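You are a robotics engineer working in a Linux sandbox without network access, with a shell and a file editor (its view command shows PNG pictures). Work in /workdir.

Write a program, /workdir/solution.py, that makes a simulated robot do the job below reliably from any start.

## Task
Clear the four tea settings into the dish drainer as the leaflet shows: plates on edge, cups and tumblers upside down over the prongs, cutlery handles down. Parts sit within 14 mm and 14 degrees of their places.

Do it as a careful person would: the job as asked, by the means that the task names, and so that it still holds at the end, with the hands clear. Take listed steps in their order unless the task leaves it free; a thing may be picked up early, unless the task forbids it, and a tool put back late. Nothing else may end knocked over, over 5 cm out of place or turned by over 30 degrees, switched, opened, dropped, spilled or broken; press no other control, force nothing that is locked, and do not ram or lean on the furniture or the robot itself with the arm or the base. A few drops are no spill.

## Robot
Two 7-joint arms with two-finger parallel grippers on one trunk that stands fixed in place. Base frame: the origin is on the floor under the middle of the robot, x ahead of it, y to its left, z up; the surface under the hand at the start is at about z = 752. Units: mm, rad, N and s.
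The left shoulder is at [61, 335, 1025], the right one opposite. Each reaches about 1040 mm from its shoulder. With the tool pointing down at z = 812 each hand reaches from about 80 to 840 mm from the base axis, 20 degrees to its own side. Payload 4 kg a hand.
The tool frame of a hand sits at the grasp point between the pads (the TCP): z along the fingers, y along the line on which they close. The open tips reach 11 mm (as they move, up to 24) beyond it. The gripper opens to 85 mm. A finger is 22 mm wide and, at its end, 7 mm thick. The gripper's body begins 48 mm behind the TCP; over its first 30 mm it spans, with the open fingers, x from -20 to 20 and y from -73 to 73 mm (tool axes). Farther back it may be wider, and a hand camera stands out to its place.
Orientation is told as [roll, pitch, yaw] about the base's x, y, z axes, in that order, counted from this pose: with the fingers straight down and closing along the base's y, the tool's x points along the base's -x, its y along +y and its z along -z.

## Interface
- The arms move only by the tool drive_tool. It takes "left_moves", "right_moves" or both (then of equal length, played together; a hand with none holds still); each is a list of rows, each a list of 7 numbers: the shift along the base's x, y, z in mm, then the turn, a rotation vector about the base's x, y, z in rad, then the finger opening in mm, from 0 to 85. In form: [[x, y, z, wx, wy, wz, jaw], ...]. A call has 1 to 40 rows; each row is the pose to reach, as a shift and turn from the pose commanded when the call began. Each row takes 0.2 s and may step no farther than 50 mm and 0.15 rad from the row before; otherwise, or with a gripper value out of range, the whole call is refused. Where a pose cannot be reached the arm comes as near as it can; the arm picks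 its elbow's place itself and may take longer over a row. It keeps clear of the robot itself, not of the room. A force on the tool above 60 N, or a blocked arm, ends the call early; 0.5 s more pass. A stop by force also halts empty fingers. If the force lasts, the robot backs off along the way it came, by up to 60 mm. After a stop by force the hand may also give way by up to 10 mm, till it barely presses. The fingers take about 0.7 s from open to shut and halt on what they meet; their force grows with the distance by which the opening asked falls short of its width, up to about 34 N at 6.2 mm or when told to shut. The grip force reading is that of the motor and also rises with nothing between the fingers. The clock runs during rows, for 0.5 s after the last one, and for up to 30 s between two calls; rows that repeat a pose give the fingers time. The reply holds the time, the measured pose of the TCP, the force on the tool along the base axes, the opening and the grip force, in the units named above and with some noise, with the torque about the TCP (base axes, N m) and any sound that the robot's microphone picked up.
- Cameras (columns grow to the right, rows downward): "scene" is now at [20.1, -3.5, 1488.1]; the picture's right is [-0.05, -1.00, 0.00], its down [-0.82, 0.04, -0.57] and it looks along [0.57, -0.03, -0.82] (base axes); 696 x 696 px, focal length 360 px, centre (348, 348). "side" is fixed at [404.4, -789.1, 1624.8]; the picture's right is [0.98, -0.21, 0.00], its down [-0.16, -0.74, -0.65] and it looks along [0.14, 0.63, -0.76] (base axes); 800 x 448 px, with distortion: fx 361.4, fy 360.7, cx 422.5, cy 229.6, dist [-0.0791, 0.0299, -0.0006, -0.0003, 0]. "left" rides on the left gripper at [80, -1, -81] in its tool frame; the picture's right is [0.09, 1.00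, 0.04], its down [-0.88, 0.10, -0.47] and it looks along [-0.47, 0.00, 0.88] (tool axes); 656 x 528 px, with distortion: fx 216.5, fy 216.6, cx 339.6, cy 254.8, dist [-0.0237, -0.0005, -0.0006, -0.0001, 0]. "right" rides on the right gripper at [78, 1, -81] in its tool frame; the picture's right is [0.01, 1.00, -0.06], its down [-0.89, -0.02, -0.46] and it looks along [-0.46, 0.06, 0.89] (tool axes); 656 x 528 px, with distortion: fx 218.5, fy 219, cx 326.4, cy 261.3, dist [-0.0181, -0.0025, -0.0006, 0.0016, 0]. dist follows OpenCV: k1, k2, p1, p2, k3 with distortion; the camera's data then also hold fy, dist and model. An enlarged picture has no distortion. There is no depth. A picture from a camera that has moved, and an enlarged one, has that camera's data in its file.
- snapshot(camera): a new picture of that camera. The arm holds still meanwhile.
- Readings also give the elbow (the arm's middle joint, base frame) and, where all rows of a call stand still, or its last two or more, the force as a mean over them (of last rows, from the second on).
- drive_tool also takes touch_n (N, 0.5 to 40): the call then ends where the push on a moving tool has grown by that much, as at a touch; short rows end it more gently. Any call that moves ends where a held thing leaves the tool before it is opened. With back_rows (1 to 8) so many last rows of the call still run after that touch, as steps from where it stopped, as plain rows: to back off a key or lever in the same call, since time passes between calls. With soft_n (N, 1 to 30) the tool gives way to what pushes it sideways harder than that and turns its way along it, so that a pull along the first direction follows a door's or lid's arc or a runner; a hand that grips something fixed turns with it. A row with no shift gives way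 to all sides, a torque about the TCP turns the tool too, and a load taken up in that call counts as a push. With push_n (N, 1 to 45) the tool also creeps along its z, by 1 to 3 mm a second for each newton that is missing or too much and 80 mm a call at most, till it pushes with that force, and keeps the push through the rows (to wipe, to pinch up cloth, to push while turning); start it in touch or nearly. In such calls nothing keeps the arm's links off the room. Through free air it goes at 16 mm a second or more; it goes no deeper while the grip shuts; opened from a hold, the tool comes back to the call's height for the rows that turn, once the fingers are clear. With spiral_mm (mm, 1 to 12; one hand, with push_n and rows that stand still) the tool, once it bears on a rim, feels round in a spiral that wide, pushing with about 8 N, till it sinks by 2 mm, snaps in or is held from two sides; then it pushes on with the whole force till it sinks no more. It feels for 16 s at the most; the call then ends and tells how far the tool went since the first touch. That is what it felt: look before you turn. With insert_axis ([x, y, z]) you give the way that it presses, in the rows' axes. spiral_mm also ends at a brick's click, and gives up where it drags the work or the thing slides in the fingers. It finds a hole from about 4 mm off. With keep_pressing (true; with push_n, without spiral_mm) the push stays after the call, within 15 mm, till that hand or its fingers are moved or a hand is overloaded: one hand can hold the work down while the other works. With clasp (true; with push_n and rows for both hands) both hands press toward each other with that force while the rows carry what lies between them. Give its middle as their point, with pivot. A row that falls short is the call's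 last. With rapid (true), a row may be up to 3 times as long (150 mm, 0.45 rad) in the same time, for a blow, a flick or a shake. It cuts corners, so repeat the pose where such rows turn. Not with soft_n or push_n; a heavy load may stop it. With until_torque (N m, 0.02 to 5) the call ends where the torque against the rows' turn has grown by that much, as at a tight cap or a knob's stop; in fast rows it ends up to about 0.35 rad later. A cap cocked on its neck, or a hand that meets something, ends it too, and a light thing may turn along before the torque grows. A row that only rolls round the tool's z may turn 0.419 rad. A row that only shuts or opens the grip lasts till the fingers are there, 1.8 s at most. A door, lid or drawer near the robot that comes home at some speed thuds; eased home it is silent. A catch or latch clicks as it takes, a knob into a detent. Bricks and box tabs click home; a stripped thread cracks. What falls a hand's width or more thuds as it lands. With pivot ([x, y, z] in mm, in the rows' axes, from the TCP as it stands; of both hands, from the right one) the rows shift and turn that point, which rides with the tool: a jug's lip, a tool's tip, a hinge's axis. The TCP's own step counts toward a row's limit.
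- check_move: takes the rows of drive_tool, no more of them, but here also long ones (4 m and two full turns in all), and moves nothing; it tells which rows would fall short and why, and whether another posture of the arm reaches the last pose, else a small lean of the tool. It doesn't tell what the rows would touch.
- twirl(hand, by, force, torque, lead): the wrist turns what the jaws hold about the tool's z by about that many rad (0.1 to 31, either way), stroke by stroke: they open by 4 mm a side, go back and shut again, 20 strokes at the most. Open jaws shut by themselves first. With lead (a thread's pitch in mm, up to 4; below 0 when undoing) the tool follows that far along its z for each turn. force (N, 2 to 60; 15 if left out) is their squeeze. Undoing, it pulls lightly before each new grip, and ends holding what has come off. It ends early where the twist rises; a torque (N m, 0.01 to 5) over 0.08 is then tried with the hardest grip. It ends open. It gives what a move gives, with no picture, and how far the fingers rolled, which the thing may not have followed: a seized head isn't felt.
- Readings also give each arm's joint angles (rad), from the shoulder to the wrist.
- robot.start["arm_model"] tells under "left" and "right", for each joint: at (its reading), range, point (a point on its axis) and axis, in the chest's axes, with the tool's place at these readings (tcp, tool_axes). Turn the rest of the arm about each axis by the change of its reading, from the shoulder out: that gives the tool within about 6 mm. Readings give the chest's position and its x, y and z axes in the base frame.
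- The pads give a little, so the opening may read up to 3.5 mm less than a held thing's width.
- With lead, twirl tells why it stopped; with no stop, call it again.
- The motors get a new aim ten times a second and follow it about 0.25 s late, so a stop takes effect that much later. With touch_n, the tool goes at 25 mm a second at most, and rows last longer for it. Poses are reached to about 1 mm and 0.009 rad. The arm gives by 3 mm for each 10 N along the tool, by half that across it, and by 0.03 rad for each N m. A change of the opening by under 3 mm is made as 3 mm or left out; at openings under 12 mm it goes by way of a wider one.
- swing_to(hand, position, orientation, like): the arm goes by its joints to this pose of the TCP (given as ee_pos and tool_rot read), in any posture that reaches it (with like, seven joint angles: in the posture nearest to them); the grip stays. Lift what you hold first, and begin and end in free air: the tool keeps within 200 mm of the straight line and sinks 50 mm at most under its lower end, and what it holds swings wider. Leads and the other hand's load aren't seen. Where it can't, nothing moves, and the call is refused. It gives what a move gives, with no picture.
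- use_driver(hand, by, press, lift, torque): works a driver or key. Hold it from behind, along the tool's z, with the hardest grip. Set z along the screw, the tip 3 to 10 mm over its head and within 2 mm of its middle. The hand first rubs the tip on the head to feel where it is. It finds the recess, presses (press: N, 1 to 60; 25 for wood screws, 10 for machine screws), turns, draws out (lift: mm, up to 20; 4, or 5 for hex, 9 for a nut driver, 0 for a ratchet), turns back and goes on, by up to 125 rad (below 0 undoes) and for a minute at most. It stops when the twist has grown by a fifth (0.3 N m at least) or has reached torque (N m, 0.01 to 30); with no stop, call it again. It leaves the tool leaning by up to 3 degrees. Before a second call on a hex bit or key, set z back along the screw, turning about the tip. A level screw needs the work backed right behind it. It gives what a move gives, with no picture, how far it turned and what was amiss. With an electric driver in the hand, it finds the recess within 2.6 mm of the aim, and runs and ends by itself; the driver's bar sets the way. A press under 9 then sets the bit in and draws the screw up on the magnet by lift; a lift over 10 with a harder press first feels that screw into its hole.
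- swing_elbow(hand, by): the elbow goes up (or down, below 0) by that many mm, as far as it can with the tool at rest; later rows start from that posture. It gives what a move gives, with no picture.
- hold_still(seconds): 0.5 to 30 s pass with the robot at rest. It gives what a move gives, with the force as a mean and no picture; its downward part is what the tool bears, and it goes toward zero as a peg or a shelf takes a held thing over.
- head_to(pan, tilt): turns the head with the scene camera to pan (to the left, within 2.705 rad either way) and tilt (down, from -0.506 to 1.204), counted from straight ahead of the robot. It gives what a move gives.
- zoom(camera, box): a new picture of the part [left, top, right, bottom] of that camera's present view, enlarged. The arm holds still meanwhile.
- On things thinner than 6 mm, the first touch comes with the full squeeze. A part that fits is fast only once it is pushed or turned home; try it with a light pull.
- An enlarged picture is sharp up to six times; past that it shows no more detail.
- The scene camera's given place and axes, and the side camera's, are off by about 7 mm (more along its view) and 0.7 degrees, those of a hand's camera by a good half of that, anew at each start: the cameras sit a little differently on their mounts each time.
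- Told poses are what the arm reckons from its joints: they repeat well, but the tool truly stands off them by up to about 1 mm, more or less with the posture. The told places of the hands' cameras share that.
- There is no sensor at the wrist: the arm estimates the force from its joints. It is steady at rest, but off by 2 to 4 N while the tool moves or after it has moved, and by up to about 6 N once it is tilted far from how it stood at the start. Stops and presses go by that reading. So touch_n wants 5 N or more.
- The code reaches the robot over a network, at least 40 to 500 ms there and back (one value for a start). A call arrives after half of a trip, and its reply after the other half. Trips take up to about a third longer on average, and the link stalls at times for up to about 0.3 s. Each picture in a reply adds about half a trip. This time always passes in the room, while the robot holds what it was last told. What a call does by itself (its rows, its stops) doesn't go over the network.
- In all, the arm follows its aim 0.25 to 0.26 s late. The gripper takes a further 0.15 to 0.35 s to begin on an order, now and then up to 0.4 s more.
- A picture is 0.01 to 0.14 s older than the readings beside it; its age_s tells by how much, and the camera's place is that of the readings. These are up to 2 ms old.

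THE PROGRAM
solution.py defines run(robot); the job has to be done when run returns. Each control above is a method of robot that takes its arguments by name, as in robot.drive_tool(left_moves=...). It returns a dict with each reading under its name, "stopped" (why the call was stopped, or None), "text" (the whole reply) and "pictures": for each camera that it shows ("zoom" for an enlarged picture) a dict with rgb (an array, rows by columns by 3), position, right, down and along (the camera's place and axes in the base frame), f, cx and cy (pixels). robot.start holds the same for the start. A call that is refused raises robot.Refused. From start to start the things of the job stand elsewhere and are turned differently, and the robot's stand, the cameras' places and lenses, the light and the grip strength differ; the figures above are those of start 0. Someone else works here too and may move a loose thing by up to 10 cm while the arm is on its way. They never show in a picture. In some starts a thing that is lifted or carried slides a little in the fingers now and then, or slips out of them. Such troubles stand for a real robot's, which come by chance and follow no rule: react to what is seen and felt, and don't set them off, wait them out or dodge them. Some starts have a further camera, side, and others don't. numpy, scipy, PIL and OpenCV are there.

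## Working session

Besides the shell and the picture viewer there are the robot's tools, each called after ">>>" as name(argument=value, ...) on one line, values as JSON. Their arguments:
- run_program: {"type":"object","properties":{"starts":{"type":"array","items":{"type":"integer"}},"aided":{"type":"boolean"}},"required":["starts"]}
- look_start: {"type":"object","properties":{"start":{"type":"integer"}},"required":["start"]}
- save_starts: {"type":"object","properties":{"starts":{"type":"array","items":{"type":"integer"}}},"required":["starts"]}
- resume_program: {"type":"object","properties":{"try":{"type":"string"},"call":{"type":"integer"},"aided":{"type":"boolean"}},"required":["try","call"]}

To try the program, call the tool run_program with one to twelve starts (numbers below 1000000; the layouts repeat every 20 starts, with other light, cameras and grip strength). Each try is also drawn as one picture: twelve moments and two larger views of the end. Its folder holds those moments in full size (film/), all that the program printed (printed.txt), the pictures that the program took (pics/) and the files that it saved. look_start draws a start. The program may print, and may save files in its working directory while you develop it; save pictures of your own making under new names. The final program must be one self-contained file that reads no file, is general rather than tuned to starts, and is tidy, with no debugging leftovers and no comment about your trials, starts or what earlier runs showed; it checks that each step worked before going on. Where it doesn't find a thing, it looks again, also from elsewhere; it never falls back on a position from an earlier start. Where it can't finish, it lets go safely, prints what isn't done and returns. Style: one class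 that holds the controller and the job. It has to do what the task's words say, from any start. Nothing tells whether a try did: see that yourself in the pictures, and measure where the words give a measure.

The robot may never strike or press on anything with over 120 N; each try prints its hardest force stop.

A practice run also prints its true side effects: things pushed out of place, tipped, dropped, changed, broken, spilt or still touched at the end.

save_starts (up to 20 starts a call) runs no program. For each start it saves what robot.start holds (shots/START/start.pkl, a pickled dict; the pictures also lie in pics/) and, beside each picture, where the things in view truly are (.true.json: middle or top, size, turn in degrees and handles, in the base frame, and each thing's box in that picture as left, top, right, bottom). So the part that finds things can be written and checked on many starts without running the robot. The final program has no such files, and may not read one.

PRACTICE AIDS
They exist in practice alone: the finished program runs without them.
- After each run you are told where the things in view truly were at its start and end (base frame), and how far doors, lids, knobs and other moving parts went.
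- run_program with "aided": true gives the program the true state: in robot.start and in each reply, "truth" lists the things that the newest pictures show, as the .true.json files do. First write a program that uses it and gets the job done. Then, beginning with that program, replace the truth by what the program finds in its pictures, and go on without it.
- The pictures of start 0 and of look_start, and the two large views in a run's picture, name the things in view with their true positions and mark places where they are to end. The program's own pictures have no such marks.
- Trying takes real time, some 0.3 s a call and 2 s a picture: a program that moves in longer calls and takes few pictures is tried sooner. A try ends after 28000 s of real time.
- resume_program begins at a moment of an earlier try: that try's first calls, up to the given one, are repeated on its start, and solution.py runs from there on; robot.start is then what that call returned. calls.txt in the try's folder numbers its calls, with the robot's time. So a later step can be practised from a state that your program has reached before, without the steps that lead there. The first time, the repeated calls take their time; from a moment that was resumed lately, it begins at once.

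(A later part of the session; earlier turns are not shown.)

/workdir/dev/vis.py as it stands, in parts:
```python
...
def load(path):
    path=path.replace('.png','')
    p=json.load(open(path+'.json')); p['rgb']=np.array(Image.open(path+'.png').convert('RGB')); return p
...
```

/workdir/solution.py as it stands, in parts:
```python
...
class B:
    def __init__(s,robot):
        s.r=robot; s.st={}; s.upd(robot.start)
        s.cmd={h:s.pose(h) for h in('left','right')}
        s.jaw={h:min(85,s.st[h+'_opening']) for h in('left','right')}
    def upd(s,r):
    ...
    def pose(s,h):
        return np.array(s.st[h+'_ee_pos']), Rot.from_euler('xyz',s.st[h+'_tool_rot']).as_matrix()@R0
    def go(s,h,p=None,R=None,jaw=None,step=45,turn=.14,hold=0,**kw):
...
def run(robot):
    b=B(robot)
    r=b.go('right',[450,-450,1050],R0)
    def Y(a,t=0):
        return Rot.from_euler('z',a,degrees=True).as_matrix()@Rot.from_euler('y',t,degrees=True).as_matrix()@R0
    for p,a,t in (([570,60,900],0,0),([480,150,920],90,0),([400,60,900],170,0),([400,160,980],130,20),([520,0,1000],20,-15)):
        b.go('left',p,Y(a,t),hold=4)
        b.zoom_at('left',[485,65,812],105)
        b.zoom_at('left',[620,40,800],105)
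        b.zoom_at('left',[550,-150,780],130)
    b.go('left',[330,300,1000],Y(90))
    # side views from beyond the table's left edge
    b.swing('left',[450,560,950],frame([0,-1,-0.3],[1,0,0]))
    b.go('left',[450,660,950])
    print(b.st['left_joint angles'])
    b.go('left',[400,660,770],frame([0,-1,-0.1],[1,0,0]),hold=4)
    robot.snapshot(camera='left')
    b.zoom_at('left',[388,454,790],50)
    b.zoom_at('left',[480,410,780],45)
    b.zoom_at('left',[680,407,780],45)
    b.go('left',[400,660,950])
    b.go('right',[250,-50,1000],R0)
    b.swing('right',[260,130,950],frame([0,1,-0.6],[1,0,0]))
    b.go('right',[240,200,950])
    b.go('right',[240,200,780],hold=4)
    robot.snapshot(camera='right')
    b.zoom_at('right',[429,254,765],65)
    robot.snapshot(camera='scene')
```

```bash
cd /workdir && mkdir -p src && python3 - <<'EOF'
import pickle,numpy as np
from scipy.spatial.transform import Rotation as Rot
np.set_printoptions(precision=2,suppress=True,linewidth=170)
for s in range(10):
    st=pickle.load(open(f'shots/{s}/start.pkl','rb'));o=[]
    for h in('left','right'):
        p=st['pictures'][h];R=Rot.from_euler('xyz',st[h+'_tool_rot']).as_matrix()@np.diag([-1,1,-1])
        o+=[R.T@(p['position']-np.array(st[h+'_ee_pos'])),R.T@p['along'],p['dist'][0],p.get('model')]
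    print(*o, st['pictures']['scene'].get('dist'))
EOF
cat > src/a_head.py <<'EOF'
"""Clears four tea settings into the dish drainer with two arms.

Lengths are in mm and angles in rad; poses are 4 x 4 matrices in the base frame.
Sizes of the crockery and the drainer are nominal and are multiplied by the scale
measured on the cutlery block. The drainer's own frame lies on the table under its
middle, with u to the right, v away from the robot and z up.
"""
from itertools import product
from types import SimpleNamespace as Record

import cv2
import numpy as np
from scipy import ndimage
from scipy.optimize import least_squares
from scipy.spatial.transform import Rotation

HANDS = ("left", "right")
OTHER = {"left": "right", "right": "left"}
SIDE = {"left": 1.0, "right": -1.0}
EX, EY, EZ = np.eye(3)
DOWN = np.diag([-1.0, 1.0, -1.0])
DEG = np.pi / 180

HOLE_U = (-177.0, -133.0, -89.0, -45.0)
HOLE_V = {"fork": -61.1, "spoon": -108.9}
HOLE_RADIUS, HOLE_TOP, HOLE_FLOOR = 8.6, 67.7, 14.0
SLOT_U = (-174.0, -126.4, -78.6, -31.0)
SLOT_V, SLOT_Z, SLOT_HALF, PEG_TOP = 53.2, 92.8, 13.4, 95.6
PRONG_U = {"tumbler": 48.0, "cup": 138.6}
PRONG_TOP = {"tumbler": 57.0, "cup": 44.0}
PRONG_V = (100.5, 34.0, -33.0, -100.0)
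RACK_FLOOR = 11.0

PLATE_RADIUS, PLATE_HEIGHT = 74.7, 19.0
VESSEL = {"cup": Record(height=53.6, mouth=25.2, foot=25.2),
          "tumbler": Record(height=76.5, mouth=23.8, foot=19.5)}


def unit(v):
    v = np.asarray(v, float)
    return v / np.maximum(np.linalg.norm(v, axis=-1, keepdims=True), 1e-9)


def turn(axis, angle):
    """Rotation matrices about one axis, for one angle or many."""
    x, y, z = unit(axis)
    k = np.array([[0, -z, y], [z, 0, -x], [-y, x, 0]])
    angle = np.asarray(angle, float)[..., None, None]
    return np.eye(3) + np.sin(angle) * k + (1 - np.cos(angle)) * (k @ k)


def pose(position=(0, 0, 0), rotation=np.eye(3)):
    matrix = np.eye(4)
    matrix[:3, :3], matrix[:3, 3] = rotation, position
    return matrix


def axes(z, x):
    """The rotation with this z axis and an x axis as near to x as can be."""
    z = unit(z)
    y = unit(np.cross(z, x))
    return np.column_stack([np.cross(y, z), y, z])


def moved(poses, shift):
    poses = np.array(poses)
    poses[..., :3, 3] += shift
    return poses


def carry(poses, points):
    """Points given in the frame of each pose, in the outer frame."""
    points = np.asarray(points, float)
    if points.ndim == 1:
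        return poses[..., :3, :3] @ points + poses[..., :3, 3]
    return points @ np.swapaxes(poses[..., :3, :3], -1, -2) + poses[..., None, :3, 3]


def difference(start, end):
    """The shift and the rotation vector that lead from one pose to the other."""
    twist = Rotation.from_matrix(end[:3, :3] @ start[:3, :3].T).as_rotvec()
    return np.r_[end[:3, 3] - start[:3, 3], twist]


def nudged(start, change):
    """The inverse of difference."""
    return pose(start[:3, 3] + change[:3], Rotation.from_rotvec(change[3:6]).as_matrix() @ start[:3, :3])


def heading(angle):
    return np.array([np.cos(angle), np.sin(angle), 0.0])


inverse = np.linalg.inv
length = np.linalg.norm


class Dishwasher:
    """The controller of both arms and the job that they do."""

    def __init__(self, robot):
        self.robot = robot
        self.state = dict(robot.start)
        self.aim = {hand: self.tool(hand) for hand in HANDS}
        self.jaw = {hand: min(85.0, self.state[hand + "_opening"]) for hand in HANDS}
        self.held = {hand: None for hand in HANDS}
        self.arm = {hand: self.read_arm(hand) for hand in HANDS}
        self.mount = {hand: inverse(self.tool(hand)) @ self.told_pose(robot.start["pictures"][hand])
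                      for hand in HANDS}
        self.lens = dict(robot.start["pictures"])
        self.camera_error = {name: np.eye(4) for name in ("scene",) + HANDS}
        self.rack = None
        self.scale = 1.0
        self.table = None
        self.things = []
        self.furniture = []

EOF
cat > src/b_arm.py <<'EOF'
    # ------------------------------------------------------------------ kinematics

    def tool(self, hand):
        rotation = Rotation.from_euler("xyz", self.state[hand + "_tool_rot"]).as_matrix()
        return pose(self.state[hand + "_ee_pos"], rotation @ DOWN)

    def joints(self, hand):
        return np.array(self.state[hand + "_joint angles"])

    def read_arm(self, hand):
        model = self.robot.start["arm_model"][hand]
        chest = pose(self.state["chest position"], np.transpose(self.state["chest axes"]))
        tool = pose(model["tcp"], Rotation.from_matrix(np.transpose(model["tool_axes"])).as_matrix())
        low, high = np.transpose(model["range"])
        return Record(at=np.array(model["at"]), low=low, high=high, points=carry(chest, model["point"]),
                      axes=unit(model["axis"]) @ chest[:3, :3].T, tool=chest @ tool)

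    def forward(self, hand, q):
        """Joint points, joint axes and tool poses for rows of joint angles."""
        arm = self.arm[hand]
        chain = np.tile(np.eye(4), (len(q), 1, 1))
        link = chain.copy()
        points, directions = [], []
        for point, axis, angle in zip(arm.points, arm.axes, (q - arm.at).T):
            points.append(carry(chain, point))
            directions.append(chain[:, :3, :3] @ axis)
            link[:, :3, :3] = turn(axis, angle)
            link[:, :3, 3] = point - link[:, :3, :3] @ point
            chain = chain @ link
        return np.stack(points, 1), np.stack(directions, 1), chain @ arm.tool

    def solve(self, hand, q, targets, rounds=6):
        """The joint angles near q that reach the targets, and the room left to the joints' ends."""
        q = np.array(q)
        for remaining in range(rounds, -1, -1):
            points, directions, tools = self.forward(hand, q)
            offset = targets[:, :3, :3] @ np.swapaxes(tools[:, :3, :3], 1, 2)
            twist = (offset - np.swapaxes(offset, 1, 2))[:, (2, 0, 1), (1, 2, 0)] / 2
            error = np.concatenate([(targets[:, :3, 3] - tools[:, :3, 3]) / 400, twist], 1)
            if not remaining:
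                break
            rates = np.concatenate([np.cross(directions, tools[:, None, :3, 3] - points) / 400, directions], 2)
            normal = np.swapaxes(rates, 1, 2) @ rates + 2e-4 * np.eye(6)
            step = (rates @ np.linalg.solve(normal, error[..., None]))[..., 0]
            q += step / np.maximum(1, np.abs(step).max(1, keepdims=True) / 0.4)
        arm = self.arm[hand]
        room = np.minimum(q - arm.low - [0, 0, 0, 0.2, 0, 0, 0], arm.high - q).min(1)
        return q, np.where(length(error, axis=1) < 2e-3, room, -1.0)

    def postures(self, hand, targets):
        """Arm postures for each target, over elbow places and both bends of the wrist."""
        arm, side = self.arm[hand], SIDE[hand]
        shoulder = np.r_[arm.points[0, :2], arm.points[1, 2]]
        upper, lower = length(arm.points[3] - arm.points[1]), length(arm.points[5] - arm.points[3])
        wrists = targets[:, :3, 3] - length(arm.tool[:3, 3] - arm.points[5]) * targets[:, :3, 2] - shoulder
        span = length(wrists, axis=1)
        within = np.flatnonzero((span > 250) & (span < upper + lower - 3))
        index, swivel, bend = (a.ravel() for a in np.meshgrid(within, (-0.7, -0.3, 0.1, 0.45, 0.8, 1.15), (1, -1)))
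        if not len(index):
            return index, np.zeros((0, 7)), np.zeros(0)
        wrist, span = wrists[index], span[index, None]
        outward = side * unit(np.cross(EZ, wrist))
        upward = side * np.cross(unit(wrist), outward)
        along = (upper ** 2 - lower ** 2 + span ** 2) / (2 * span)
        bulge = np.cos(swivel)[:, None] * upward + np.sin(swivel)[:, None] * outward
        elbow = along * unit(wrist) + np.sqrt(upper ** 2 - along ** 2) * bulge
        frame, angles = np.tile(np.eye(3), (len(index), 1, 1)), []
        for direction, sign in ((unit(elbow), 1), (unit(wrist - elbow), 1), (targets[index, :3, 2], bend)):
            x, y, z = np.einsum("nij,ni->jn", frame, direction)
            angles += [np.arctan2(sign * y, sign * x), sign * np.arccos(np.clip(z, -1, 1))]
            frame = frame @ turn(EZ, angles[-2]) @ turn(EY, angles[-1])
        x, y, _ = np.einsum("nij,ni->jn", frame, -targets[index, :3, 0])
        seeds = np.stack(angles + [np.arctan2(y, x)], 1) * [-side, 1, side, 1, side, 1, side]
        q, room = self.solve(hand, seeds, targets[index], 4)
        good = room > 0.08
        return index[good], q[good], room[good]

    # ------------------------------------------------------------------- clearance

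    @staticmethod
    def tip(opening):
        """How far the finger tips reach beyond the TCP at this opening."""
        return np.sqrt(57.5 ** 2 - (opening / 2 - 5.7) ** 2) - 33.0

    def hand_balls(self, hand, opening):
        """Balls (x, y, z, radius) in the tool frame that cover the gripper and the wrist."""
        half, tip = opening / 2, self.tip(opening)
        crank = 0.8 * (1 - opening / 85) - 0.12
        knuckle = np.array([28 + 31.7 * np.cos(crank), -83.5 + 31.7 * np.sin(crank)])
        joint = np.array([half + 22, tip - 51])
        finger = [(7.5, half + 4, tip - 4, 4), (2.5, half + 4, tip - 4, 4)]
        finger += [(4.5, half + 7, tip - back, 7.5) for back in (13, 23, 33)]
        finger += [(11, half + 9, tip - 45, 9), (11, (half + 22) / 2, (tip - 122) / 2, 9)]
        finger += [(5, *(joint + part * (knuckle - joint)), 10) for part in (0, 0.33, 0.67, 1)]
        balls = [(a * x, b * y, z, r) for x, y, z, r in finger for a in (-1, 1) for b in (-1, 1)]
        balls += [(0, -14, -72, 26), (0, 14, -72, 26), (0, 0, -103, 42), (0, 0, -135, 44), (-35, 0, -110, 22)]
        balls += [(55, y, -152, 22) for y in (-30, 0, 30)]
        balls += [(0, 0, z, 47) for z in (-175, -215, -260, -309)]
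        balls.append((*carry(self.mount[hand], (0, 0, -12)), 30))
        return np.array(balls)

    def arm_balls(self, hand, q):
        """Middles of the balls of 55 mm radius that cover the upper arm and the forearm."""
        points = self.forward(hand, q)[0]
        parts = np.linspace(0.2, 1, 5)[None, :, None]
        return np.concatenate([points[:, [a]] + parts * (points[:, [b]] - points[:, [a]])
                               for a, b in ((1, 3), (3, 5))], 1)

    @staticmethod
    def box(frame, low, high):
        low, high = np.asarray(low, float), np.asarray(high, float)
        return Record(into=inverse(frame @ pose((low + high) / 2)), half=(high - low) / 2)

    @staticmethod
    def cylinder(frame, radius, low, high):
        return Record(into=inverse(frame @ pose((0, 0, (low + high) / 2))), half=np.array([radius, (high - low) / 2]))

    @staticmethod
    def gap(points, radii, solids):
        """The least distance between each row of balls and the solids."""
        least = np.full(points.shape[:-2], 200.0)
        for solid in solids:
            local = np.abs(points @ solid.into[:3, :3].T + solid.into[:3, 3])
            if len(solid.half) == 2:
                local = np.stack([np.hypot(local[..., 0], local[..., 1]), local[..., 2]], -1)
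            outside = length(np.maximum(local - solid.half, 0), axis=-1)
            least = np.minimum(least, (outside - radii).min(-1))
        return least

    def hand_gap(self, hand, poses, opening, solids):
        balls = self.hand_balls(hand, opening)
        return self.gap(carry(poses, balls[:, :3]), balls[:, 3], solids)

    def solids_of(self, thing):
        s = self.scale
        if thing.kind == "plate":
            return [self.cylinder(thing.pose, PLATE_RADIUS * s, 11 * s, PLATE_HEIGHT * s),
                    self.cylinder(thing.pose, 55 * s, 0, 11 * s)]
        if thing.kind in VESSEL:
            shape = VESSEL[thing.kind]
            solids = [self.cylinder(thing.pose, shape.mouth * s, 0, shape.height * s)]
            if thing.kind == "cup":
                solids.append(self.box(thing.pose, s * np.array([20, -4, 10]), s * np.array([46, 4, 47])))
            return solids
        return []

    def rack_solids(self):
        s = self.scale
        boxes = [((-210, -143, 0), (210, 143, RACK_FLOOR)), ((-197, -128, 0), (-26, -42, HOLE_TOP)),
                 ((-190, 24, 0), (-15, 83, PEG_TOP)), ((-210, 8, 0), (-4, 98, 31))]
        boxes += [((-210, v - 3, 0), (210, v + 3, 34)) for v in (-140, 140)]
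        boxes += [((u - 3, -143, 0), (u + 3, 143, 34)) for u in (-207, 207)]
        boxes += [((u - 2, -102, 0), (u + 2, 102, PRONG_TOP[kind])) for kind, u in PRONG_U.items()]
        return [self.box(self.rack, s * np.array(low), s * np.array(high)) for low, high in boxes]

    def solids(self, *without):
        """Everything that stands on the table, but for the given things and those in the hands."""
        skipped = [id(thing) for thing in (*without, *self.held.values())]
        solids = self.rack_solids() + self.furniture
        for thing in self.things:
            if id(thing) not in skipped and thing.pose is not None:
                solids += self.solids_of(thing)
        return solids

    def table_top(self):
        return self.box(np.eye(4), (-300, -1500, 0), (2500, 1500, self.table))

    def body_balls(self, hand, q):
        """Middles and radii of the balls that cover an arm with its hand and load, for rows of joint angles."""
        balls = self.hand_balls(hand, self.jaw[hand])
        if self.held[hand]:
            balls = np.r_[balls, self.load_balls(self.held[hand])]
        links = self.arm_balls(hand, q)
        points = np.concatenate([carry(self.forward(hand, q)[2], balls[:, :3]), links], 1)
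        return points, np.r_[balls[:, 3], np.full(links.shape[1], 55.0)]

    def load_balls(self, thing):
        if thing.kind == "plate":
            balls = [(*(58 * heading(a) + 10 * EZ), 18) for a in np.arange(12) * 30 * DEG] + [(0, 0, 10, 25)]
        elif thing.kind in VESSEL:
            balls = [(0, 0, z, 31) for z in (18, VESSEL[thing.kind].height - 18)] + [(30, 0, 28, 18)]
        else:
            balls = [(x, 0, 0, 12) for x in range(-60, 61, 20)]
        balls = self.scale * np.array(balls, float)
        return np.c_[carry(thing.grip, balls[:, :3]), balls[:, 3]]

    def gap_to_other_arm(self, hand, points, radii):
        others, other_radii = self.body_balls(OTHER[hand], self.joints(OTHER[hand])[None])
        large, other_large = radii > 8, other_radii > 8
        apart = length(points[:, large, None] - others[0, other_large], axis=-1)
        return (apart - radii[large, None] - other_radii[other_large]).min((1, 2))

    def path_gaps(self, hand, path):
        """The clearance of an arm with its load at each step of a path of joint angles."""
        points, radii = self.body_balls(hand, path)
        return np.minimum(self.gap(points, radii, self.solids() + [self.table_top()]),
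                          self.gap_to_other_arm(hand, points, radii))

    # -------------------------------------------------------------------- planning

    def best_postures(self, hand, ways):
        """For each way (a row of poses gone through in straight lines) its best first posture and its cost."""
        index, first, room = self.postures(hand, ways[:, 0])
        costs, best = np.full(len(ways), np.inf), np.zeros((len(ways), 7))
        if not len(index):
            return best, costs
        q, bend, stride = first, np.abs(first[:, 5]), 0.0
        for step in range(1, ways.shape[1]):
            following, left = self.solve(hand, q, ways[index, step])
            stride = np.maximum(stride, np.abs(following - q).max(1))
            q, room = following, np.minimum(room, left)
            bend = np.minimum(bend, q[:, 5] * np.sign(first[:, 5]))
        gap = self.gap(self.arm_balls(hand, q)[:, :-1], 55.0, self.solids() + [self.table_top()])
        change = np.abs(first - self.joints(hand))
        cost = (0.5 * change.max(1) + 0.1 * change.sum(1) + 12 * np.maximum(0, 0.35 - room)
                + 6 * np.maximum(0, 0.4 - bend) + 3 * np.maximum(0, 0.3 - first[:, 1])
                + 0.5 * np.maximum(0, np.abs(first[:, 2] + 0.5) - 0.5))
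        cost[(room < 0.08) | (gap < 15) | (bend < 0.1) | (stride > 1.2)] = np.inf
        for k in np.argsort(-cost):
            costs[index[k]], best[index[k]] = cost[k], first[k]
        return best, costs

    def choose(self, hand, ways, costs, batch=80):
        """The cheapest of the ways that the arm can go, or None."""
        ways, costs = np.asarray(ways), np.asarray(costs, float)
        order = [k for k in np.argsort(costs) if np.isfinite(costs[k])]
        found = None
        for begin in range(0, len(order), batch):
            part = order[begin:begin + batch]
            if found and found.cost < costs[part[0]] + 0.5:
                break
            q, extra = self.best_postures(hand, ways[part])
            total = extra + costs[part]
            k = int(np.argmin(total))
            if total[k] < (found.cost if found else np.inf):
                found = Record(hand=hand, index=part[k], way=ways[part[k]], q=q[k], cost=total[k])
        return found

    # ---------------------------------------------------------------------- moving

    @staticmethod
    def steps(start, targets, stride, twist):
        """Poses from start through the targets, no farther apart than stride and twist."""
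        poses = []
        for target in targets:
            change = difference(start, target)
            count = int(max(1, np.ceil(length(change[:3]) / stride), np.ceil(length(change[3:]) / twist)))
            poses += [nudged(start, change * k / count) for k in range(1, count + 1)]
            start = target
        return poses

    def note(self, hand, reply, target):
        """Takes in the reply to a move and tells whether the tool got to its target."""
        self.state.update(reply)
        error = difference(self.tool(hand), target)
        arrived = not reply["stopped"] and length(error[:3]) < 6 and length(error[3:]) < 0.05
        self.aim[hand] = target if arrived else self.tool(hand)
        if not arrived: print("   short:", hand, reply["stopped"], error.round(2), self.joints(hand), [l for l in reply["text"].split("\n") if not l.startswith(("left_", "right_", "chest", "head"))])  # DEBUG
        return arrived

    def drive(self, hand, *targets, jaw=None, stride=45.0, twist=0.13, rest=0, **options):
        """Moves the tool in straight lines through the targets; tells whether it got there."""
        if jaw is not None:
            self.jaw[hand] = float(np.clip(jaw, 0, 85))
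        poses = self.steps(self.aim[hand], targets, stride, twist) + [targets[-1]] * rest
        for begin in range(0, len(poses), 40):
            part = poses[begin:begin + 40]
            rows = [difference(self.aim[hand], step).tolist() + [self.jaw[hand]] for step in part]
            if not self.note(hand, self.robot.drive_tool(**{hand + "_moves": rows}, **options), part[-1]):
                return False
        return True

    def grip(self, hand, *openings, rest=1):
        """Takes the fingers through these openings and returns the one that they end at."""
        openings = [float(np.clip(opening, 0, 85)) for opening in openings]
        self.jaw[hand] = openings[-1]
        rows = [[0.0] * 6 + [opening] for opening in openings + openings[-1:] * rest]
        self.note(hand, self.robot.drive_tool(**{hand + "_moves": rows}), self.aim[hand])
        return self.state[hand + "_opening"]

    def swing(self, hand, q):
        target = self.forward(hand, q[None])[2][0]
        rotation = target[:3, :3] @ DOWN
        yaw = np.arctan2(rotation[1, 0], rotation[0, 0])
        rest = turn(EZ, -yaw) @ rotation
        angles = [np.arctan2(-rest[1, 2], rest[1, 1]), np.arctan2(-rest[2, 0], rest[0, 0]), yaw]
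        t0, q0 = self.state["clock"], self.joints(hand)  # DEBUG
        reply = self.robot.swing_to(hand=hand, position=target[:3, 3].tolist(),
                                    orientation=[float(a) for a in angles], like=q.tolist())
        arrived = self.note(hand, reply, target)
        print("   swing", hand, "dq %.2f t %.1f off %.2f" % (np.abs(q - q0).max(), self.state["clock"] - t0, np.abs(q - self.joints(hand)).max()))  # DEBUG
        return arrived

    def follow(self, hand, poses):
        """The joint angles with which the arm would follow these poses, or None where it could not."""
        path = [self.joints(hand)]
        for step in poses:
            q, room = self.solve(hand, path[-1][None], step[None], 3)
            if room[0] < 0.05 or np.abs(q[0] - path[-1]).max() > 0.4:
                return None
            path.append(q[0])
        return np.array(path)

EOF
cat > dev/e2.py <<'EOF'
    @staticmethod
    def told_pose(p):
        return pose(p["position"], Rotation.from_matrix(np.column_stack([p["right"], p["down"], p["along"]])).as_matrix())

def setup(robot):
    np.set_printoptions(precision=2,suppress=True,linewidth=170)
    d=Dishwasher(robot); d.table=752.3; d.scale=.97; d.rack=pose((556.7,-52.7,752.3),turn(EZ,-97.07*DEG))
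    return d
def goto(d,h,*way):
    c=d.choose(h,[way],[0]); assert c, 'unreachable'
    d.swing(h,c.q)
def dr(d,h,*T,**k):
    p=d.follow(h,d.steps(d.aim[h],T,45,.13)); t=d.state['clock']
    ok=d.drive(h,*T,**k)
    print('drive',ok,'t %.1f'%(d.state['clock']-t),None if p is None else d.joints(h)-p[-1],d.joints(h),'F',d.state[h+'_force'],'o',d.state[h+'_opening'])
def zoom(d,c,pt,rad):
    p=d.lens[c];C=d.told_pose(p) if c not in HANDS else d.tool(c)@d.mount[c]
    q=carry(inverse(C),pt);u=p['cx']+p['f']*q[0]/q[2]; v=p['cy']+p['f']*q[1]/q[2]; r=p['f']*rad/q[2]
    H,W=p['rgb'].shape[:2]
    if q[2]<0 or not(0<u<W and 0<v<H): print('out of view',pt); return d.robot.snapshot(camera=c)
    return d.robot.zoom(camera=c,box=[int(round(x)) for x in [max(0,u-r*W/H),max(0,v-r),min(W,u+r*W/H),min(H,v+r)]])
def truth(r,name,near):
    c=[t for t in r.get('truth',[]) if name in t['name']]
    if c:
        t=min(c,key=lambda t:length(np.array(t['centre'])-near)); print('   T',{k:v for k,v in t.items() if k not in('size','box')}); return t
EOF
cat > dev/e3.py <<'EOF'
def run(robot):
    d=setup(robot)
    dr(d,'right',pose((450,-400,1000),DOWN))
    for kind,c,yaw,hole,zt,L in (('fork',(420,272),28,(-45,-61.1),761,130),('spoon',(437,241),-152,(-45,-108.9),760,115)):
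        e=heading(yaw*DEG); c=np.r_[c,0.]
        g=c-14*e; g[2]=zt+d.tip(10)
        ch=d.choose('left',[[moved(pose(g,axes(-EZ,s*e)),70*EZ),pose(g,axes(-EZ,s*e))] for s in(1,-1)],[0,0])
        d.grip('left',22); d.swing('left',ch.q)
        dr(d,'left',ch.way[1],stride=20)
        print('grip',d.grip('left',0),d.state['left_force'],d.state['left_gripper_force'])
        truth(robot.snapshot(camera='left'),kind,g)
        dr(d,'left',moved(ch.way[1],120*EZ))
        r=robot.snapshot(camera='left'); t=truth(r,kind,g+120*EZ)
        piece=pose((c[0],c[1],772),axes(EZ,e)); grip=inverse(ch.way[1])@piece
        # handover: piece axis (to head) points up-right, hollow side up-left
        P=pose((450,-20,950),axes((0,1,1),(0,-1,1)))
        A=P@inverse(grip); goto(d,'left',A)
        truth(zoom(d,'scene',P[:3,3],90),kind,P[:3,3])
        tipx=L/2
        ways=[]
        for s in (1,-1):
            G=P@pose((tipx-26+d.tip(20),0,2),axes(-EX,s*EZ)); ways.append([G@pose((0,0,-60)),G])
        ch=d.choose('right',ways,[0,0]); d.grip('right',45); d.swing('right',ch.q)
        zoom(d,'right',P[:3,3],80)
        dr(d,'right',ch.way[1],stride=20)
        zoom(d,'scene',P[:3,3],90)
        print('grip',d.grip('right',0),d.state['right_force'],d.state['left_force'])
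        d.grip('left',30); dr(d,'left',A@pose((0,0,-90)))
        truth(zoom(d,'scene',P[:3,3],90),kind,P[:3,3])
        grip=inverse(ch.way[1])@P
        goto(d,'left',pose((430,350,1000),DOWN))
        goal=d.rack@pose(.97*np.array([*hole,HOLE_TOP])+[0,0,L/2+15],axes(-EX,EZ))
        H=goal@inverse(grip)
        goto(d,'right',moved(H,30*EZ),moved(H,-70*EZ)); dr(d,'right',H)
        truth(zoom(d,'scene',goal[:3,3],100),kind,goal[:3,3]); zoom(d,'right',goal[:3,3]-30*EZ,60)
        dr(d,'right',moved(H,-80*EZ),touch_n=6,stride=10); print('down by',H[2,3]-d.tool('right')[2,3])
        dr(d,'right',moved(d.tool('right'),2*EZ))
        truth(zoom(d,'right',goal[:3,3]-60*EZ,60),kind,goal[:3,3])
        d.grip('right',40); dr(d,'right',H)
        truth(zoom(d,'right',goal[:3,3]-60*EZ,60),kind,goal[:3,3])
        goto(d,'right',pose((450,-400,1000),DOWN))
    truth(zoom(d,'scene',goal[:3,3]-60*EZ,100),'fork',goal[:3,3])
EOF
cat src/a_head.py src/b_arm.py dev/e2.py dev/e3.py > solution.py
```

```text
[ 79.6   0.7 -79.8] [-0.47  0.    0.88] -0.0237 radial [ 78.94   0.14 -80.46] [-0.46  0.06  0.89] -0.0181 radial None
[ 83.15  -0.1  -76.07] [-0.35 -0.03  0.93] -0.0324 radial [ 83.94  -2.34 -80.97] [-0.39 -0.03  0.92] -0.019 radial None
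[ 78.21   5.94 -80.2 ] [-0.49  0.01  0.87] -0.0685 radial [ 76.24   2.   -79.45] [-0.47 -0.01  0.88] -0.0654 radial None
[ 75.75   1.8  -76.95] [-0.38 -0.04  0.92] -0.0373 radial [ 79.84  -2.46 -78.66] [-0.5  -0.05  0.86] -0.0681 radial None
[ 80.4  -0.6 -79.2] [-0.39  0.06  0.92] -0.0682 radial [ 80.1   2.5 -84.6] [-0.38 -0.05  0.93] -0.0795 radial None
[ 82.1   -0.48 -77.8 ] [-0.42  0.02  0.91] -0.0774 radial [ 86.    1.5 -84.4] [-0.42 -0.02  0.91] -0.0676 radial None
[ 76.81   5.05 -79.1 ] [-0.37  0.05  0.93] -0.0741 radial [ 82.6  -2.3 -80.9] [-0.38  0.    0.92] -0.0436 radial None
[ 82.4  -2.2 -83. ] [-0.43 -0.01  0.9 ] -0.0725 radial [ 79.63   5.2  -84.26] [-0.49  0.05  0.87] -0.048 radial None
[ 78.34   5.2  -78.96] [-0.43  0.07  0.9 ] -0.0817 radial [ 74.8   3.1 -78.2] [-0.38  0.01  0.93] -0.0421 radial None
[ 77.9  -2.1 -79.1] [-0.44 -0.07  0.9 ] -0.0735 radial [ 83.17   1.47 -84.23] [-0.44  0.02  0.9 ] -0.0501 radial None
```

>>> run_program(starts=[0], aided=true)

```text
start 0: the program crashed; ended at 14 s after 9 calls; force stops 0; side effects: tea fork0 is still touched; picture: runs/007_start0/film.png
truly, at the start (base frame, mm): dish drainer middle [557.0, -53.0, 799.0], turned -97.0 degrees; blue cake plate middle [429.0, 254.0, 762.0], turned -62.0 degrees; cake fork middle [420.0, 272.0, 773.0], turned 28.0 degrees; coffee spoon middle [437.0, 241.0, 771.0], turned -152.0 degrees; blue cup middle [680.0, 407.0, 778.0], turned -129.0 degrees; yellow tumbler middle [666.0, -493.0, 790.0], turned 95.0 degrees; blue cake plate middle [616.0, 276.0, 762.0], turned -94.0 degrees; cake fork middle [618.0, 295.0, 773.0], turned -4.0 degrees; coffee spoon middle [616.0, 253.0, 772.0], turned 176.0 degrees; blue cup middle [591.0, 414.0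, 778.0], turned 96.0 degrees; yellow tumbler middle [572.0, -490.0, 790.0], turned 59.0 degrees; blue cake plate middle [500.0, -371.0, 762.0], turned 3.0 degrees; cake fork middle [480.0, -372.0, 773.0], turned 93.0 degrees; coffee spoon middle [520.0, -370.0, 771.0], turned 93.0 degrees; blue cup middle [444.0, -531.0, 778.0], turned -103.0 degrees; yellow tumbler middle [388.0, 454.0, 790.0], turned -93.0 degrees
truly, at the end (base frame, mm): dish drainer middle [557.0, -53.0, 799.0], turned -97.0 degrees; blue cake plate middle [429.0, 254.0, 762.0], turned -62.0 degrees; cake fork middle [420.0, 271.0, 893.0], turned 29.0 degrees; coffee spoon middle [437.0, 241.0, 771.0], turned -152.0 degrees; blue cup middle [680.0, 407.0, 778.0], turned -129.0 degrees; yellow tumbler middle [666.0, -493.0, 790.0], turned 95.0 degrees; blue cake plate middle [616.0, 276.0, 762.0], turned -94.0 degrees; cake fork middle [618.0, 295.0, 773.0], turned -4.0 degrees; coffee spoon middle [616.0, 253.0, 772.0], turned 176.0 degrees; blue cup middle [591.0, 414.0, 778.0], turned 96.0 degrees; yellow tumbler middle [572.0, -490.0, 790.0], turned 59.0 degrees; blue cake plate middle [500.0, -371.0, 762.0], turned 3.0 degrees; cake fork middle [480.0, -372.0, 773.0], turned 93.0 degrees; coffee spoon middle [520.0, -370.0, 771.0], turned 93.0 degrees; blue cup middle [444.0, -531.0, 778.0], turned -103.0 degrees; yellow tumbler middle [388.0, 454.0, 790.0], turned -93.0 degrees
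drive True t 2.4 [ 0.  0. -0. -0.  0. -0. -0.] [ 2.02 -0.74  1.55  1.74  0.74  1.46  2.56] F [0.6, 0.3, 0.2] o 85.3
   swing left dq 0.73 t 3.1 off 0.01
drive True t 1.5 [-0.    0.   -0.01 -0.    0.01  0.01 -0.01] [ 0.04  0.58 -0.19  2.15  0.25  0.45  2.23] F [0.1, 1.0, 1.7] o 22.3
grip 6.1 [0.0, 0.7, 1.3] 32.3
   T {'name': 'cake fork', 'centre': [420.0, 271.0, 773.0], 'yaw': 29.0, 'tilt': 9, 'foot_top_z': [762.0, 784.0], 'handles': [[404.0, 263.0, 771.0]]}
drive True t 1.7 [ 0.03 -0.    0.03 -0.   -0.01  0.01  0.  ] [-0.04  0.31 -0.28  2.01  0.12  0.84  2.34] F [-0.2, -0.6, 0.1] o 6.1
   T {'name': 'cake fork', 'centre': [420.0, 271.0, 894.0], 'yaw': 29.0, 'tilt': 9, 'foot_top_z': [882.0, 905.0], 'handles': [[404.0, 263.0, 892.0]]}
Traceback (most recent call last):
  File "solution.py", line 462, in run
    A=P@inverse(grip); goto(d,'left',A)
                       ~~~~^^^^^^^^^^^^
  File "solution.py", line 431, in goto
    d.swing(h,c.q)
    ~~~~~~~^^^^^^^
  File "solution.py", line 405, in swing
    reply = self.robot.swing_to(hand=hand, position=target[:3, 3].tolist(),
Refused: it found no way there; nothing moved
```

```bash
cd /workdir && python3 - <<'EOF'
s=open('src/b_arm.py').read()
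s=s.replace('''    def solve(self, hand, q, targets, rounds=6):''','''    def solve(self, hand, q, targets, rounds=6, oriented=True):''')
s=s.replace('''/ 400, twist], 1)''','''/ 400, twist * oriented], 1)''')
s=s.replace('''            rates = np.concatenate([np.cross(directions, tools[:, None, :3, 3] - points) / 400, directions], 2)''','''            levers = np.cross(directions, tools[:, None, :3, 3] - points)
            rates = np.concatenate([levers / 400, directions * oriented], 2)''')
s+='''    def is_clear(self, hand, path, wanted):
        """Whether a path keeps the wanted clearance, or near its ends at least the one that they have."""
        gaps = self.path_gaps(hand, path)
        gone = np.r_[0, np.cumsum(np.abs(np.diff(path, axis=0)).max(1))]
        needed = np.minimum(gaps[0] - 2 + 25 * gone, gaps[-1] - 2 + 25 * (gone[-1] - gone))
        return bool(np.all(gaps >= np.minimum(needed, wanted)))

    @staticmethod
    def blend(start, end):
        return np.linspace(start, end, int(np.abs(end - start).max() / 0.07) + 4)

    def paths(self, hand, goal):
        """Paths of joint angles to a posture, first with the TCP on a straight line, then on higher arches."""
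        plain = self.blend(self.joints(hand), goal)
        tools = self.forward(hand, plain)[2]
        part = np.linspace(0, 1, len(plain))[:, None]
        line = tools[0, :3, 3] + part * (tools[-1, :3, 3] - tools[0, :3, 3])
        arch = np.minimum(1, 3.5 * np.minimum(part, 1 - part))
        inward = np.r_[480, SIDE[hand] * 330, 0] - line.mean(0) * [1, 1, 0]
        for bulge in [h * EZ for h in (0, 50, 110)] + [h * EZ + inward for h in (60, 140, 240)]:
            tools[:, :3, 3] = line + arch * bulge
            path, room = self.solve(hand, plain, tools, 8, oriented=False)
            if room[1:-1].min() > 0.03:
                yield path
        yield plain

    def can_swing(self, hand, start, end, wanted):
        path = self.blend(start, end)
        points = self.forward(hand, path)[2][:, :3, 3]
        line = np.linspace(points[0], points[-1], len(points))
        return (length(points - line, axis=1).max() < 120 and points[:, 2].min() > line[:, 2].min() - 30
                and self.is_clear(hand, path, wanted))

    def go_along(self, hand, path, wanted):
        """Drives along a path where the arm would keep to its postures, and swings along it otherwise."""
        tools = self.forward(hand, path)[2]
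        marks = [self.aim[hand]]
        for here, following in zip(tools[1:], tools[2:]):
            change = difference(marks[-1], following)
            if length(change[:3]) > 45 or length(change[3:]) > 0.13:
                marks.append(here)
        marks = marks[1:] + [tools[-1]]
        driven = self.follow(hand, self.steps(self.aim[hand], marks, 45, 0.13))
        if (driven is not None and np.abs(driven[-1] - path[-1]).max() < 0.6
                and np.abs(driven[:, 5]).min() > 0.25 and self.is_clear(hand, driven, wanted)):
            if not self.drive(hand, *marks):
                return False
            return np.abs(self.joints(hand) - path[-1]).max() < 0.22 or self.swing(hand, path[-1])
        at = 0
        while at < len(path) - 1:
            ahead = range(len(path) - 1, at, -3)
            at = next((k for k in ahead if self.can_swing(hand, path[at], path[k], wanted - 5)), ahead[-1])
            if not self.swing(hand, path[at]):
                return False
        return True

    def travel(self, hand, goal):
        """Takes the arm through free air to a posture."""
        for wanted in (30, 30, 15, 8):
            path = next((p for p in self.paths(hand, goal) if self.is_clear(hand, p, wanted)), None)
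            try:
                if path is not None and self.go_along(hand, path, wanted):
                    return
            except self.robot.Refused as refusal:
                print(f"The {hand} arm was refused a move: {refusal}")
        raise RuntimeError(f"the {hand} arm finds no free way")

'''
open('src/b_arm.py','w').write(s)
s=open('dev/e2.py').read().replace('d.swing(h,c.q)','print("goal",c.q,c.cost);d.travel(h,c.q)');open('dev/e2.py','w').write(s)
s=open('dev/e3.py').read().replace('d.swing(','d.travel(');open('dev/e3.py','w').write(s)
EOF
cat src/a_head.py src/b_arm.py dev/e2.py dev/e3.py > solution.py
python3 - <<'EOF'
import pickle,time
from solution import *
class R: pass
r=R();r.start=pickle.load(open('shots/0/start.pkl','rb'))
d=setup(r);d.state['left_joint angles']=[-0.04,0.31,-0.28,2.01,0.12,0.84,2.34];d.state['right_joint angles']=[2.02,-0.74,1.55,1.74,0.74,1.46,2.56]
T=d.forward('left',d.joints('left')[None])[2][0]
piece=pose((420,272,892),axes(EZ,heading(28*DEG)));grip=inverse(T)@piece
A=pose((450,-20,950),axes((0,1,1),(0,-1,1)))@inverse(grip)
t=time.time();c=d.choose('left',[[A]],[0]);print(c.q,time.time()-t)
print(d.postures('left',A[None])[1])
print(d.forward('left',d.blend(d.joints('left'),c.q))[2][::6,:3,3])
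t=time.time()
for p in d.paths('left',c.q): print(d.path_gaps('left',p).min(),np.abs(np.diff(p,axis=0)).max(),time.time()-t)
EOF
```

```text
[ 0.13  0.48 -0.2   1.92  2.11 -0.78  2.04] 0.002894878387451172
[[ 1.01  0.71  1.14  1.95 -1.45  1.47 -0.85]
 [ 1.01  0.71  1.14  1.95  1.69 -1.47  2.29]
 [ 0.69  0.51  0.59  1.94 -1.29  1.11 -0.92]
 [ 0.69  0.51  0.58  1.94  1.85 -1.11  2.22]
 [ 0.13  0.48 -0.2   1.92 -1.03  0.78 -1.09]
 [ 0.13  0.48 -0.2   1.92  2.11 -0.78  2.04]
 [-0.27  0.62 -0.8   1.9  -0.6   0.54 -1.45]
 [-0.27  0.62 -0.8   1.9   2.55 -0.54  1.69]
 [-0.45  0.83 -1.19  1.9   0.13  0.46 -2.11]
 [-0.51  1.06 -1.48  1.9   0.78  0.59 -2.69]
 [-0.51  1.06 -1.48  1.9  -2.36 -0.59  0.45]]
[[406.72 266.19 906.49]
 [527.27 280.91 919.77]
 [614.47 228.36 955.14]
 [635.39 132.1  981.88]
 [581.    39.62 981.29]
 [471.84  -0.32 955.49]]
92.71064238281858 0.07527678536913207 0.00948190689086914
105.690451655598 0.07601609937323284 0.017604589462280273
105.690451655598 0.07637187639003074 0.025684356689453125
105.690451655598 0.08136699521221041 0.0339207649230957
105.690451655598 0.08501511620150509 0.04224109649658203
105.690451655598 0.10842193792542645 0.05051851272583008
105.690451655598 0.06419007560359047 0.055669307708740234
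```

>>> run_program(starts=[0], aided=true)

```text
start 0: the program crashed; ended at 14 s after 12 calls; force stops 0; side effects: tea fork0 is still touched; picture: runs/008_start0/film.png
truly, at the start (base frame, mm): dish drainer middle [557.0, -53.0, 799.0], turned -97.0 degrees; blue cake plate middle [429.0, 254.0, 762.0], turned -62.0 degrees; cake fork middle [420.0, 272.0, 773.0], turned 28.0 degrees; coffee spoon middle [437.0, 241.0, 771.0], turned -152.0 degrees; blue cup middle [680.0, 407.0, 778.0], turned -129.0 degrees; yellow tumbler middle [666.0, -493.0, 790.0], turned 95.0 degrees; blue cake plate middle [616.0, 276.0, 762.0], turned -94.0 degrees; cake fork middle [618.0, 295.0, 773.0], turned -4.0 degrees; coffee spoon middle [616.0, 253.0, 772.0], turned 176.0 degrees; blue cup middle [591.0, 414.0, 778.0], turned 96.0 degrees; yellow tumbler middle [572.0, -490.0, 790.0], turned 59.0 degrees; blue cake plate middle [500.0, -371.0, 762.0], turned 3.0 degrees; cake fork middle [480.0, -372.0, 773.0], turned 93.0 degrees; coffee spoon middle [520.0, -370.0, 771.0], turned 93.0 degrees; blue cup middle [444.0, -531.0, 778.0], turned -103.0 degrees; yellow tumbler middle [388.0, 454.0, 790.0], turned -93.0 degrees
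truly, at the end (base frame, mm): dish drainer middle [557.0, -53.0, 799.0], turned -97.0 degrees; blue cake plate middle [429.0, 254.0, 762.0], turned -62.0 degrees; cake fork middle [420.0, 272.0, 893.0], turned 29.0 degrees; coffee spoon middle [437.0, 241.0, 771.0], turned -152.0 degrees; blue cup middle [680.0, 407.0, 778.0], turned -129.0 degrees; yellow tumbler middle [666.0, -493.0, 790.0], turned 95.0 degrees; blue cake plate middle [616.0, 276.0, 762.0], turned -94.0 degrees; cake fork middle [618.0, 295.0, 773.0], turned -4.0 degrees; coffee spoon middle [616.0, 253.0, 772.0], turned 176.0 degrees; blue cup middle [591.0, 414.0, 778.0], turned 96.0 degrees; yellow tumbler middle [572.0, -490.0, 790.0], turned 59.0 degrees; blue cake plate middle [500.0, -371.0, 762.0], turned 3.0 degrees; cake fork middle [480.0, -372.0, 773.0], turned 93.0 degrees; coffee spoon middle [520.0, -370.0, 771.0], turned 93.0 degrees; blue cup middle [444.0, -531.0, 778.0], turned -103.0 degrees; yellow tumbler middle [388.0, 454.0, 790.0], turned -93.0 degrees
drive True t 2.4 [ 0.  0. -0. -0.  0. -0. -0.] [ 2.02 -0.74  1.55  1.74  0.74  1.46  2.56] F [0.6, 0.3, 0.2] o 85.3
drive True t 1.6 [ 0.02 -0.    0.01  0.   -0.01  0.    0.  ] [ 0.06  0.57 -0.17  2.15  0.23  0.44  2.24] F [-0.6, 0.7, 0.7] o 22.3
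grip 6.1 [-0.5, 0.6, -0.1] 31.9
   T {'name': 'cake fork', 'centre': [420.0, 272.0, 773.0], 'yaw': 28.0, 'tilt': 9, 'foot_top_z': [762.0, 785.0], 'handles': [[404.0, 263.0, 772.0]]}
drive True t 1.8 [ 0.01 -0.    0.02  0.   -0.01  0.    0.01] [-0.04  0.31 -0.27  2.01  0.11  0.83  2.36] F [-1.7, 0.9, 0.1] o 6.1
   T {'name': 'cake fork', 'centre': [420.0, 272.0, 893.0], 'yaw': 29.0, 'tilt': 9, 'foot_top_z': [882.0, 905.0], 'handles': [[404.0, 263.0, 892.0]]}
goal [ 0.13  0.49 -0.2   1.91  2.11 -0.78  2.05] 1.4465365136747694
The left arm was refused a move: it found no way there; nothing moved
The left arm was refused a move: it found no way there; nothing moved
The left arm was refused a move: it found no way there; nothing moved
The left arm was refused a move: it found no way there; nothing moved
Traceback (most recent call last):
  File "solution.py", line 530, in run
    A=P@inverse(grip); goto(d,'left',A)
                       ~~~~^^^^^^^^^^^^
  File "solution.py", line 499, in goto
    print("goal",c.q,c.cost);d.travel(h,c.q)
                             ~~~~~~~~^^^^^^^
  File "solution.py", line 487, in travel
    raise RuntimeError(f"the {hand} arm finds no free way")
RuntimeError: the left arm finds no free way
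```

```bash
cd /workdir && cat runs/008_start0/calls.txt; cat > dev/e4.py <<'EOF'
def run(robot):
    d=setup(robot); d.jaw['left']=0
    q0=d.joints('left'); g=np.array([0.13,0.49,-0.2,1.91,2.11,-0.78,2.05])
    def t(name,q):
        try: d.swing('left',q); print(name,'ok',d.joints('left'))
        except robot.Refused as e: print(name,e)
    T=d.forward('left',g[None])[2][0]
    print(robot.check_move(left_moves=[difference(d.aim['left'],T).tolist()+[0]])['text'])
    t('small',q0+[0,0,0,0,0,0,-.3])
    p=next(d.paths('left',g))
    for k in (6,12,18,24,-1): t(k,p[k])
    t('other',np.array([0.13,0.48,-0.2,1.92,-1.03,0.78,-1.09]))
    t('back',q0)
EOF
cat src/a_head.py src/b_arm.py dev/e2.py dev/e4.py > solution.py
```

```text
1 2.4 s drive_tool
2 4.6 s drive_tool
3 6.8 s drive_tool
4 8.4 s drive_tool
5 10.2 s drive_tool
6 10.5 s snapshot
7 12.0 s drive_tool
8 12.2 s snapshot
```

>>> resume_program(try="008_start0", call=7)

```text
start 0: the program crashed; ended at 12 s after 0 calls; force stops 0; side effects: tea fork0 is still touched; picture: runs/009_start0/film.png
truly, at the start (base frame, mm): dish drainer middle [557.0, -53.0, 799.0], turned -97.0 degrees; blue cake plate middle [429.0, 254.0, 762.0], turned -62.0 degrees; cake fork middle [420.0, 272.0, 773.0], turned 28.0 degrees; coffee spoon middle [437.0, 241.0, 771.0], turned -152.0 degrees; blue cup middle [680.0, 407.0, 778.0], turned -129.0 degrees; yellow tumbler middle [666.0, -493.0, 790.0], turned 95.0 degrees; blue cake plate middle [616.0, 276.0, 762.0], turned -94.0 degrees; cake fork middle [618.0, 295.0, 773.0], turned -4.0 degrees; coffee spoon middle [616.0, 253.0, 772.0], turned 176.0 degrees; blue cup middle [591.0, 414.0, 778.0], turned 96.0 degrees; yellow tumbler middle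 [572.0, -490.0, 790.0], turned 59.0 degrees; blue cake plate middle [500.0, -371.0, 762.0], turned 3.0 degrees; cake fork middle [480.0, -372.0, 773.0], turned 93.0 degrees; coffee spoon middle [520.0, -370.0, 771.0], turned 93.0 degrees; blue cup middle [444.0, -531.0, 778.0], turned -103.0 degrees; yellow tumbler middle [388.0, 454.0, 790.0], turned -93.0 degrees
truly, at the end (base frame, mm): dish drainer middle [557.0, -53.0, 799.0], turned -97.0 degrees; blue cake plate middle [429.0, 254.0, 762.0], turned -62.0 degrees; cake fork middle [420.0, 272.0, 893.0], turned 29.0 degrees; coffee spoon middle [437.0, 241.0, 771.0], turned -152.0 degrees; blue cup middle [680.0, 407.0, 778.0], turned -129.0 degrees; yellow tumbler middle [666.0, -493.0, 790.0], turned 95.0 degrees; blue cake plate middle [616.0, 276.0, 762.0], turned -94.0 degrees; cake fork middle [618.0, 295.0, 773.0], turned -4.0 degrees; coffee spoon middle [616.0, 253.0, 772.0], turned 176.0 degrees; blue cup middle [591.0, 414.0, 778.0], turned 96.0 degrees; yellow tumbler middle [572.0, -490.0, 790.0], turned 59.0 degrees; blue cake plate middle [500.0, -371.0, 762.0], turned 3.0 degrees; cake fork middle [480.0, -372.0, 773.0], turned 93.0 degrees; coffee spoon middle [520.0, -370.0, 771.0], turned 93.0 degrees; blue cup middle [444.0, -531.0, 778.0], turned -103.0 degrees; yellow tumbler middle [388.0, 454.0, 790.0], turned -93.0 degrees
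Traceback (most recent call last):
  File "solution.py", line 515, in run
    d=setup(robot); d.jaw['left']=0
  File "solution.py", line 495, in setup
    d=Dishwasher(robot); d.table=752.3; d.scale=.97; d.rack=pose((556.7,-52.7,752.3),turn(EZ,-97.07*DEG))
  File "solution.py", line 108, in __init__
    self.mount = {hand: inverse(self.tool(hand)) @ self.told_pose(robot.start["pictures"][hand])
                                                                  ~~~~~~~~~~~~~~~~~~~~~~~^^^^^^
KeyError: 'left'
```

```bash
cd /workdir && python3 - <<'EOF'
s=open('dev/e2.py').read().replace("    d=Dishwasher(robot);","""    for c in ('left','right','scene'):
        if c not in robot.start['pictures']: robot.start['pictures'][c]=robot.snapshot(camera=c)['pictures'][c]
    print('arm_model' in robot.start)
    d=Dishwasher(robot);""");open('dev/e2.py','w').write(s)
EOF
cat src/a_head.py src/b_arm.py dev/e2.py dev/e4.py > solution.py
```

```text
(no output)
```

>>> resume_program(try="008_start0", call=7)

```text
start 0: the program ran to its end; ended at 26 s after 12 calls; force stops 0; side effects: tea fork0 is still touched; picture: runs/010_start0/film.png
truly, at the start (base frame, mm): dish drainer middle [557.0, -53.0, 799.0], turned -97.0 degrees; blue cake plate middle [429.0, 254.0, 762.0], turned -62.0 degrees; cake fork middle [420.0, 272.0, 773.0], turned 28.0 degrees; coffee spoon middle [437.0, 241.0, 771.0], turned -152.0 degrees; blue cup middle [680.0, 407.0, 778.0], turned -129.0 degrees; yellow tumbler middle [666.0, -493.0, 790.0], turned 95.0 degrees; blue cake plate middle [616.0, 276.0, 762.0], turned -94.0 degrees; cake fork middle [618.0, 295.0, 773.0], turned -4.0 degrees; coffee spoon middle [616.0, 253.0, 772.0], turned 176.0 degrees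; blue cup middle [591.0, 414.0, 778.0], turned 96.0 degrees; yellow tumbler middle [572.0, -490.0, 790.0], turned 59.0 degrees; blue cake plate middle [500.0, -371.0, 762.0], turned 3.0 degrees; cake fork middle [480.0, -372.0, 773.0], turned 93.0 degrees; coffee spoon middle [520.0, -370.0, 771.0], turned 93.0 degrees; blue cup middle [444.0, -531.0, 778.0], turned -103.0 degrees; yellow tumbler middle [388.0, 454.0, 790.0], turned -93.0 degrees
truly, at the end (base frame, mm): dish drainer middle [557.0, -53.0, 799.0], turned -97.0 degrees; blue cake plate middle [429.0, 254.0, 762.0], turned -62.0 degrees; cake fork middle [453.0, -20.0, 951.0], turned -89.0 degrees; coffee spoon middle [437.0, 241.0, 771.0], turned -152.0 degrees; blue cup middle [680.0, 407.0, 778.0], turned -129.0 degrees; yellow tumbler middle [666.0, -493.0, 790.0], turned 95.0 degrees; blue cake plate middle [616.0, 276.0, 762.0], turned -94.0 degrees; cake fork middle [618.0, 295.0, 773.0], turned -4.0 degrees; coffee spoon middle [616.0, 253.0, 772.0], turned 176.0 degrees; blue cup middle [591.0, 414.0, 778.0], turned 96.0 degrees; yellow tumbler middle [572.0, -490.0, 790.0], turned 59.0 degrees; blue cake plate middle [500.0, -371.0, 762.0], turned 3.0 degrees; cake fork middle [480.0, -372.0, 773.0], turned 93.0 degrees; coffee spoon middle [520.0, -370.0, 771.0], turned 93.0 degrees; blue cup middle [444.0, -531.0, 778.0], turned -103.0 degrees; yellow tumbler middle [388.0, 454.0, 790.0], turned -93.0 degrees
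True
left hand would fall short: row 1 (row 1: joint 7 at its end (1 is at the shoulder); short by 5.0 mm and 0.052 rad; another posture of the arm reaches the last pose)
   swing left dq 0.30 t 3.2 off 0.01
small ok [-0.04  0.31 -0.28  2.01  0.11  0.84  2.05]
   swing left dq 0.33 t 1.9 off 0.01
6 ok [ 0.11  0.23 -0.39  2.15  0.44  0.61  2.05]
   swing left dq 0.40 t 2.1 off 0.01
12 ok [ 0.16  0.17 -0.42  2.31  0.85  0.28  2.05]
   swing left dq 0.44 t 2.4 off 0.01
18 ok [ 0.11  0.2  -0.34  2.36  1.3  -0.11  2.04]
   swing left dq 0.41 t 2.1 off 0.01
24 ok [ 0.06  0.33 -0.25  2.22  1.71 -0.48  2.06]
   swing left dq 0.40 t 2.1 off 0.01
-1 ok [ 0.12  0.49 -0.21  1.91  2.12 -0.78  2.05]
other it found no way there; nothing moved
back it found no way there; nothing moved
```

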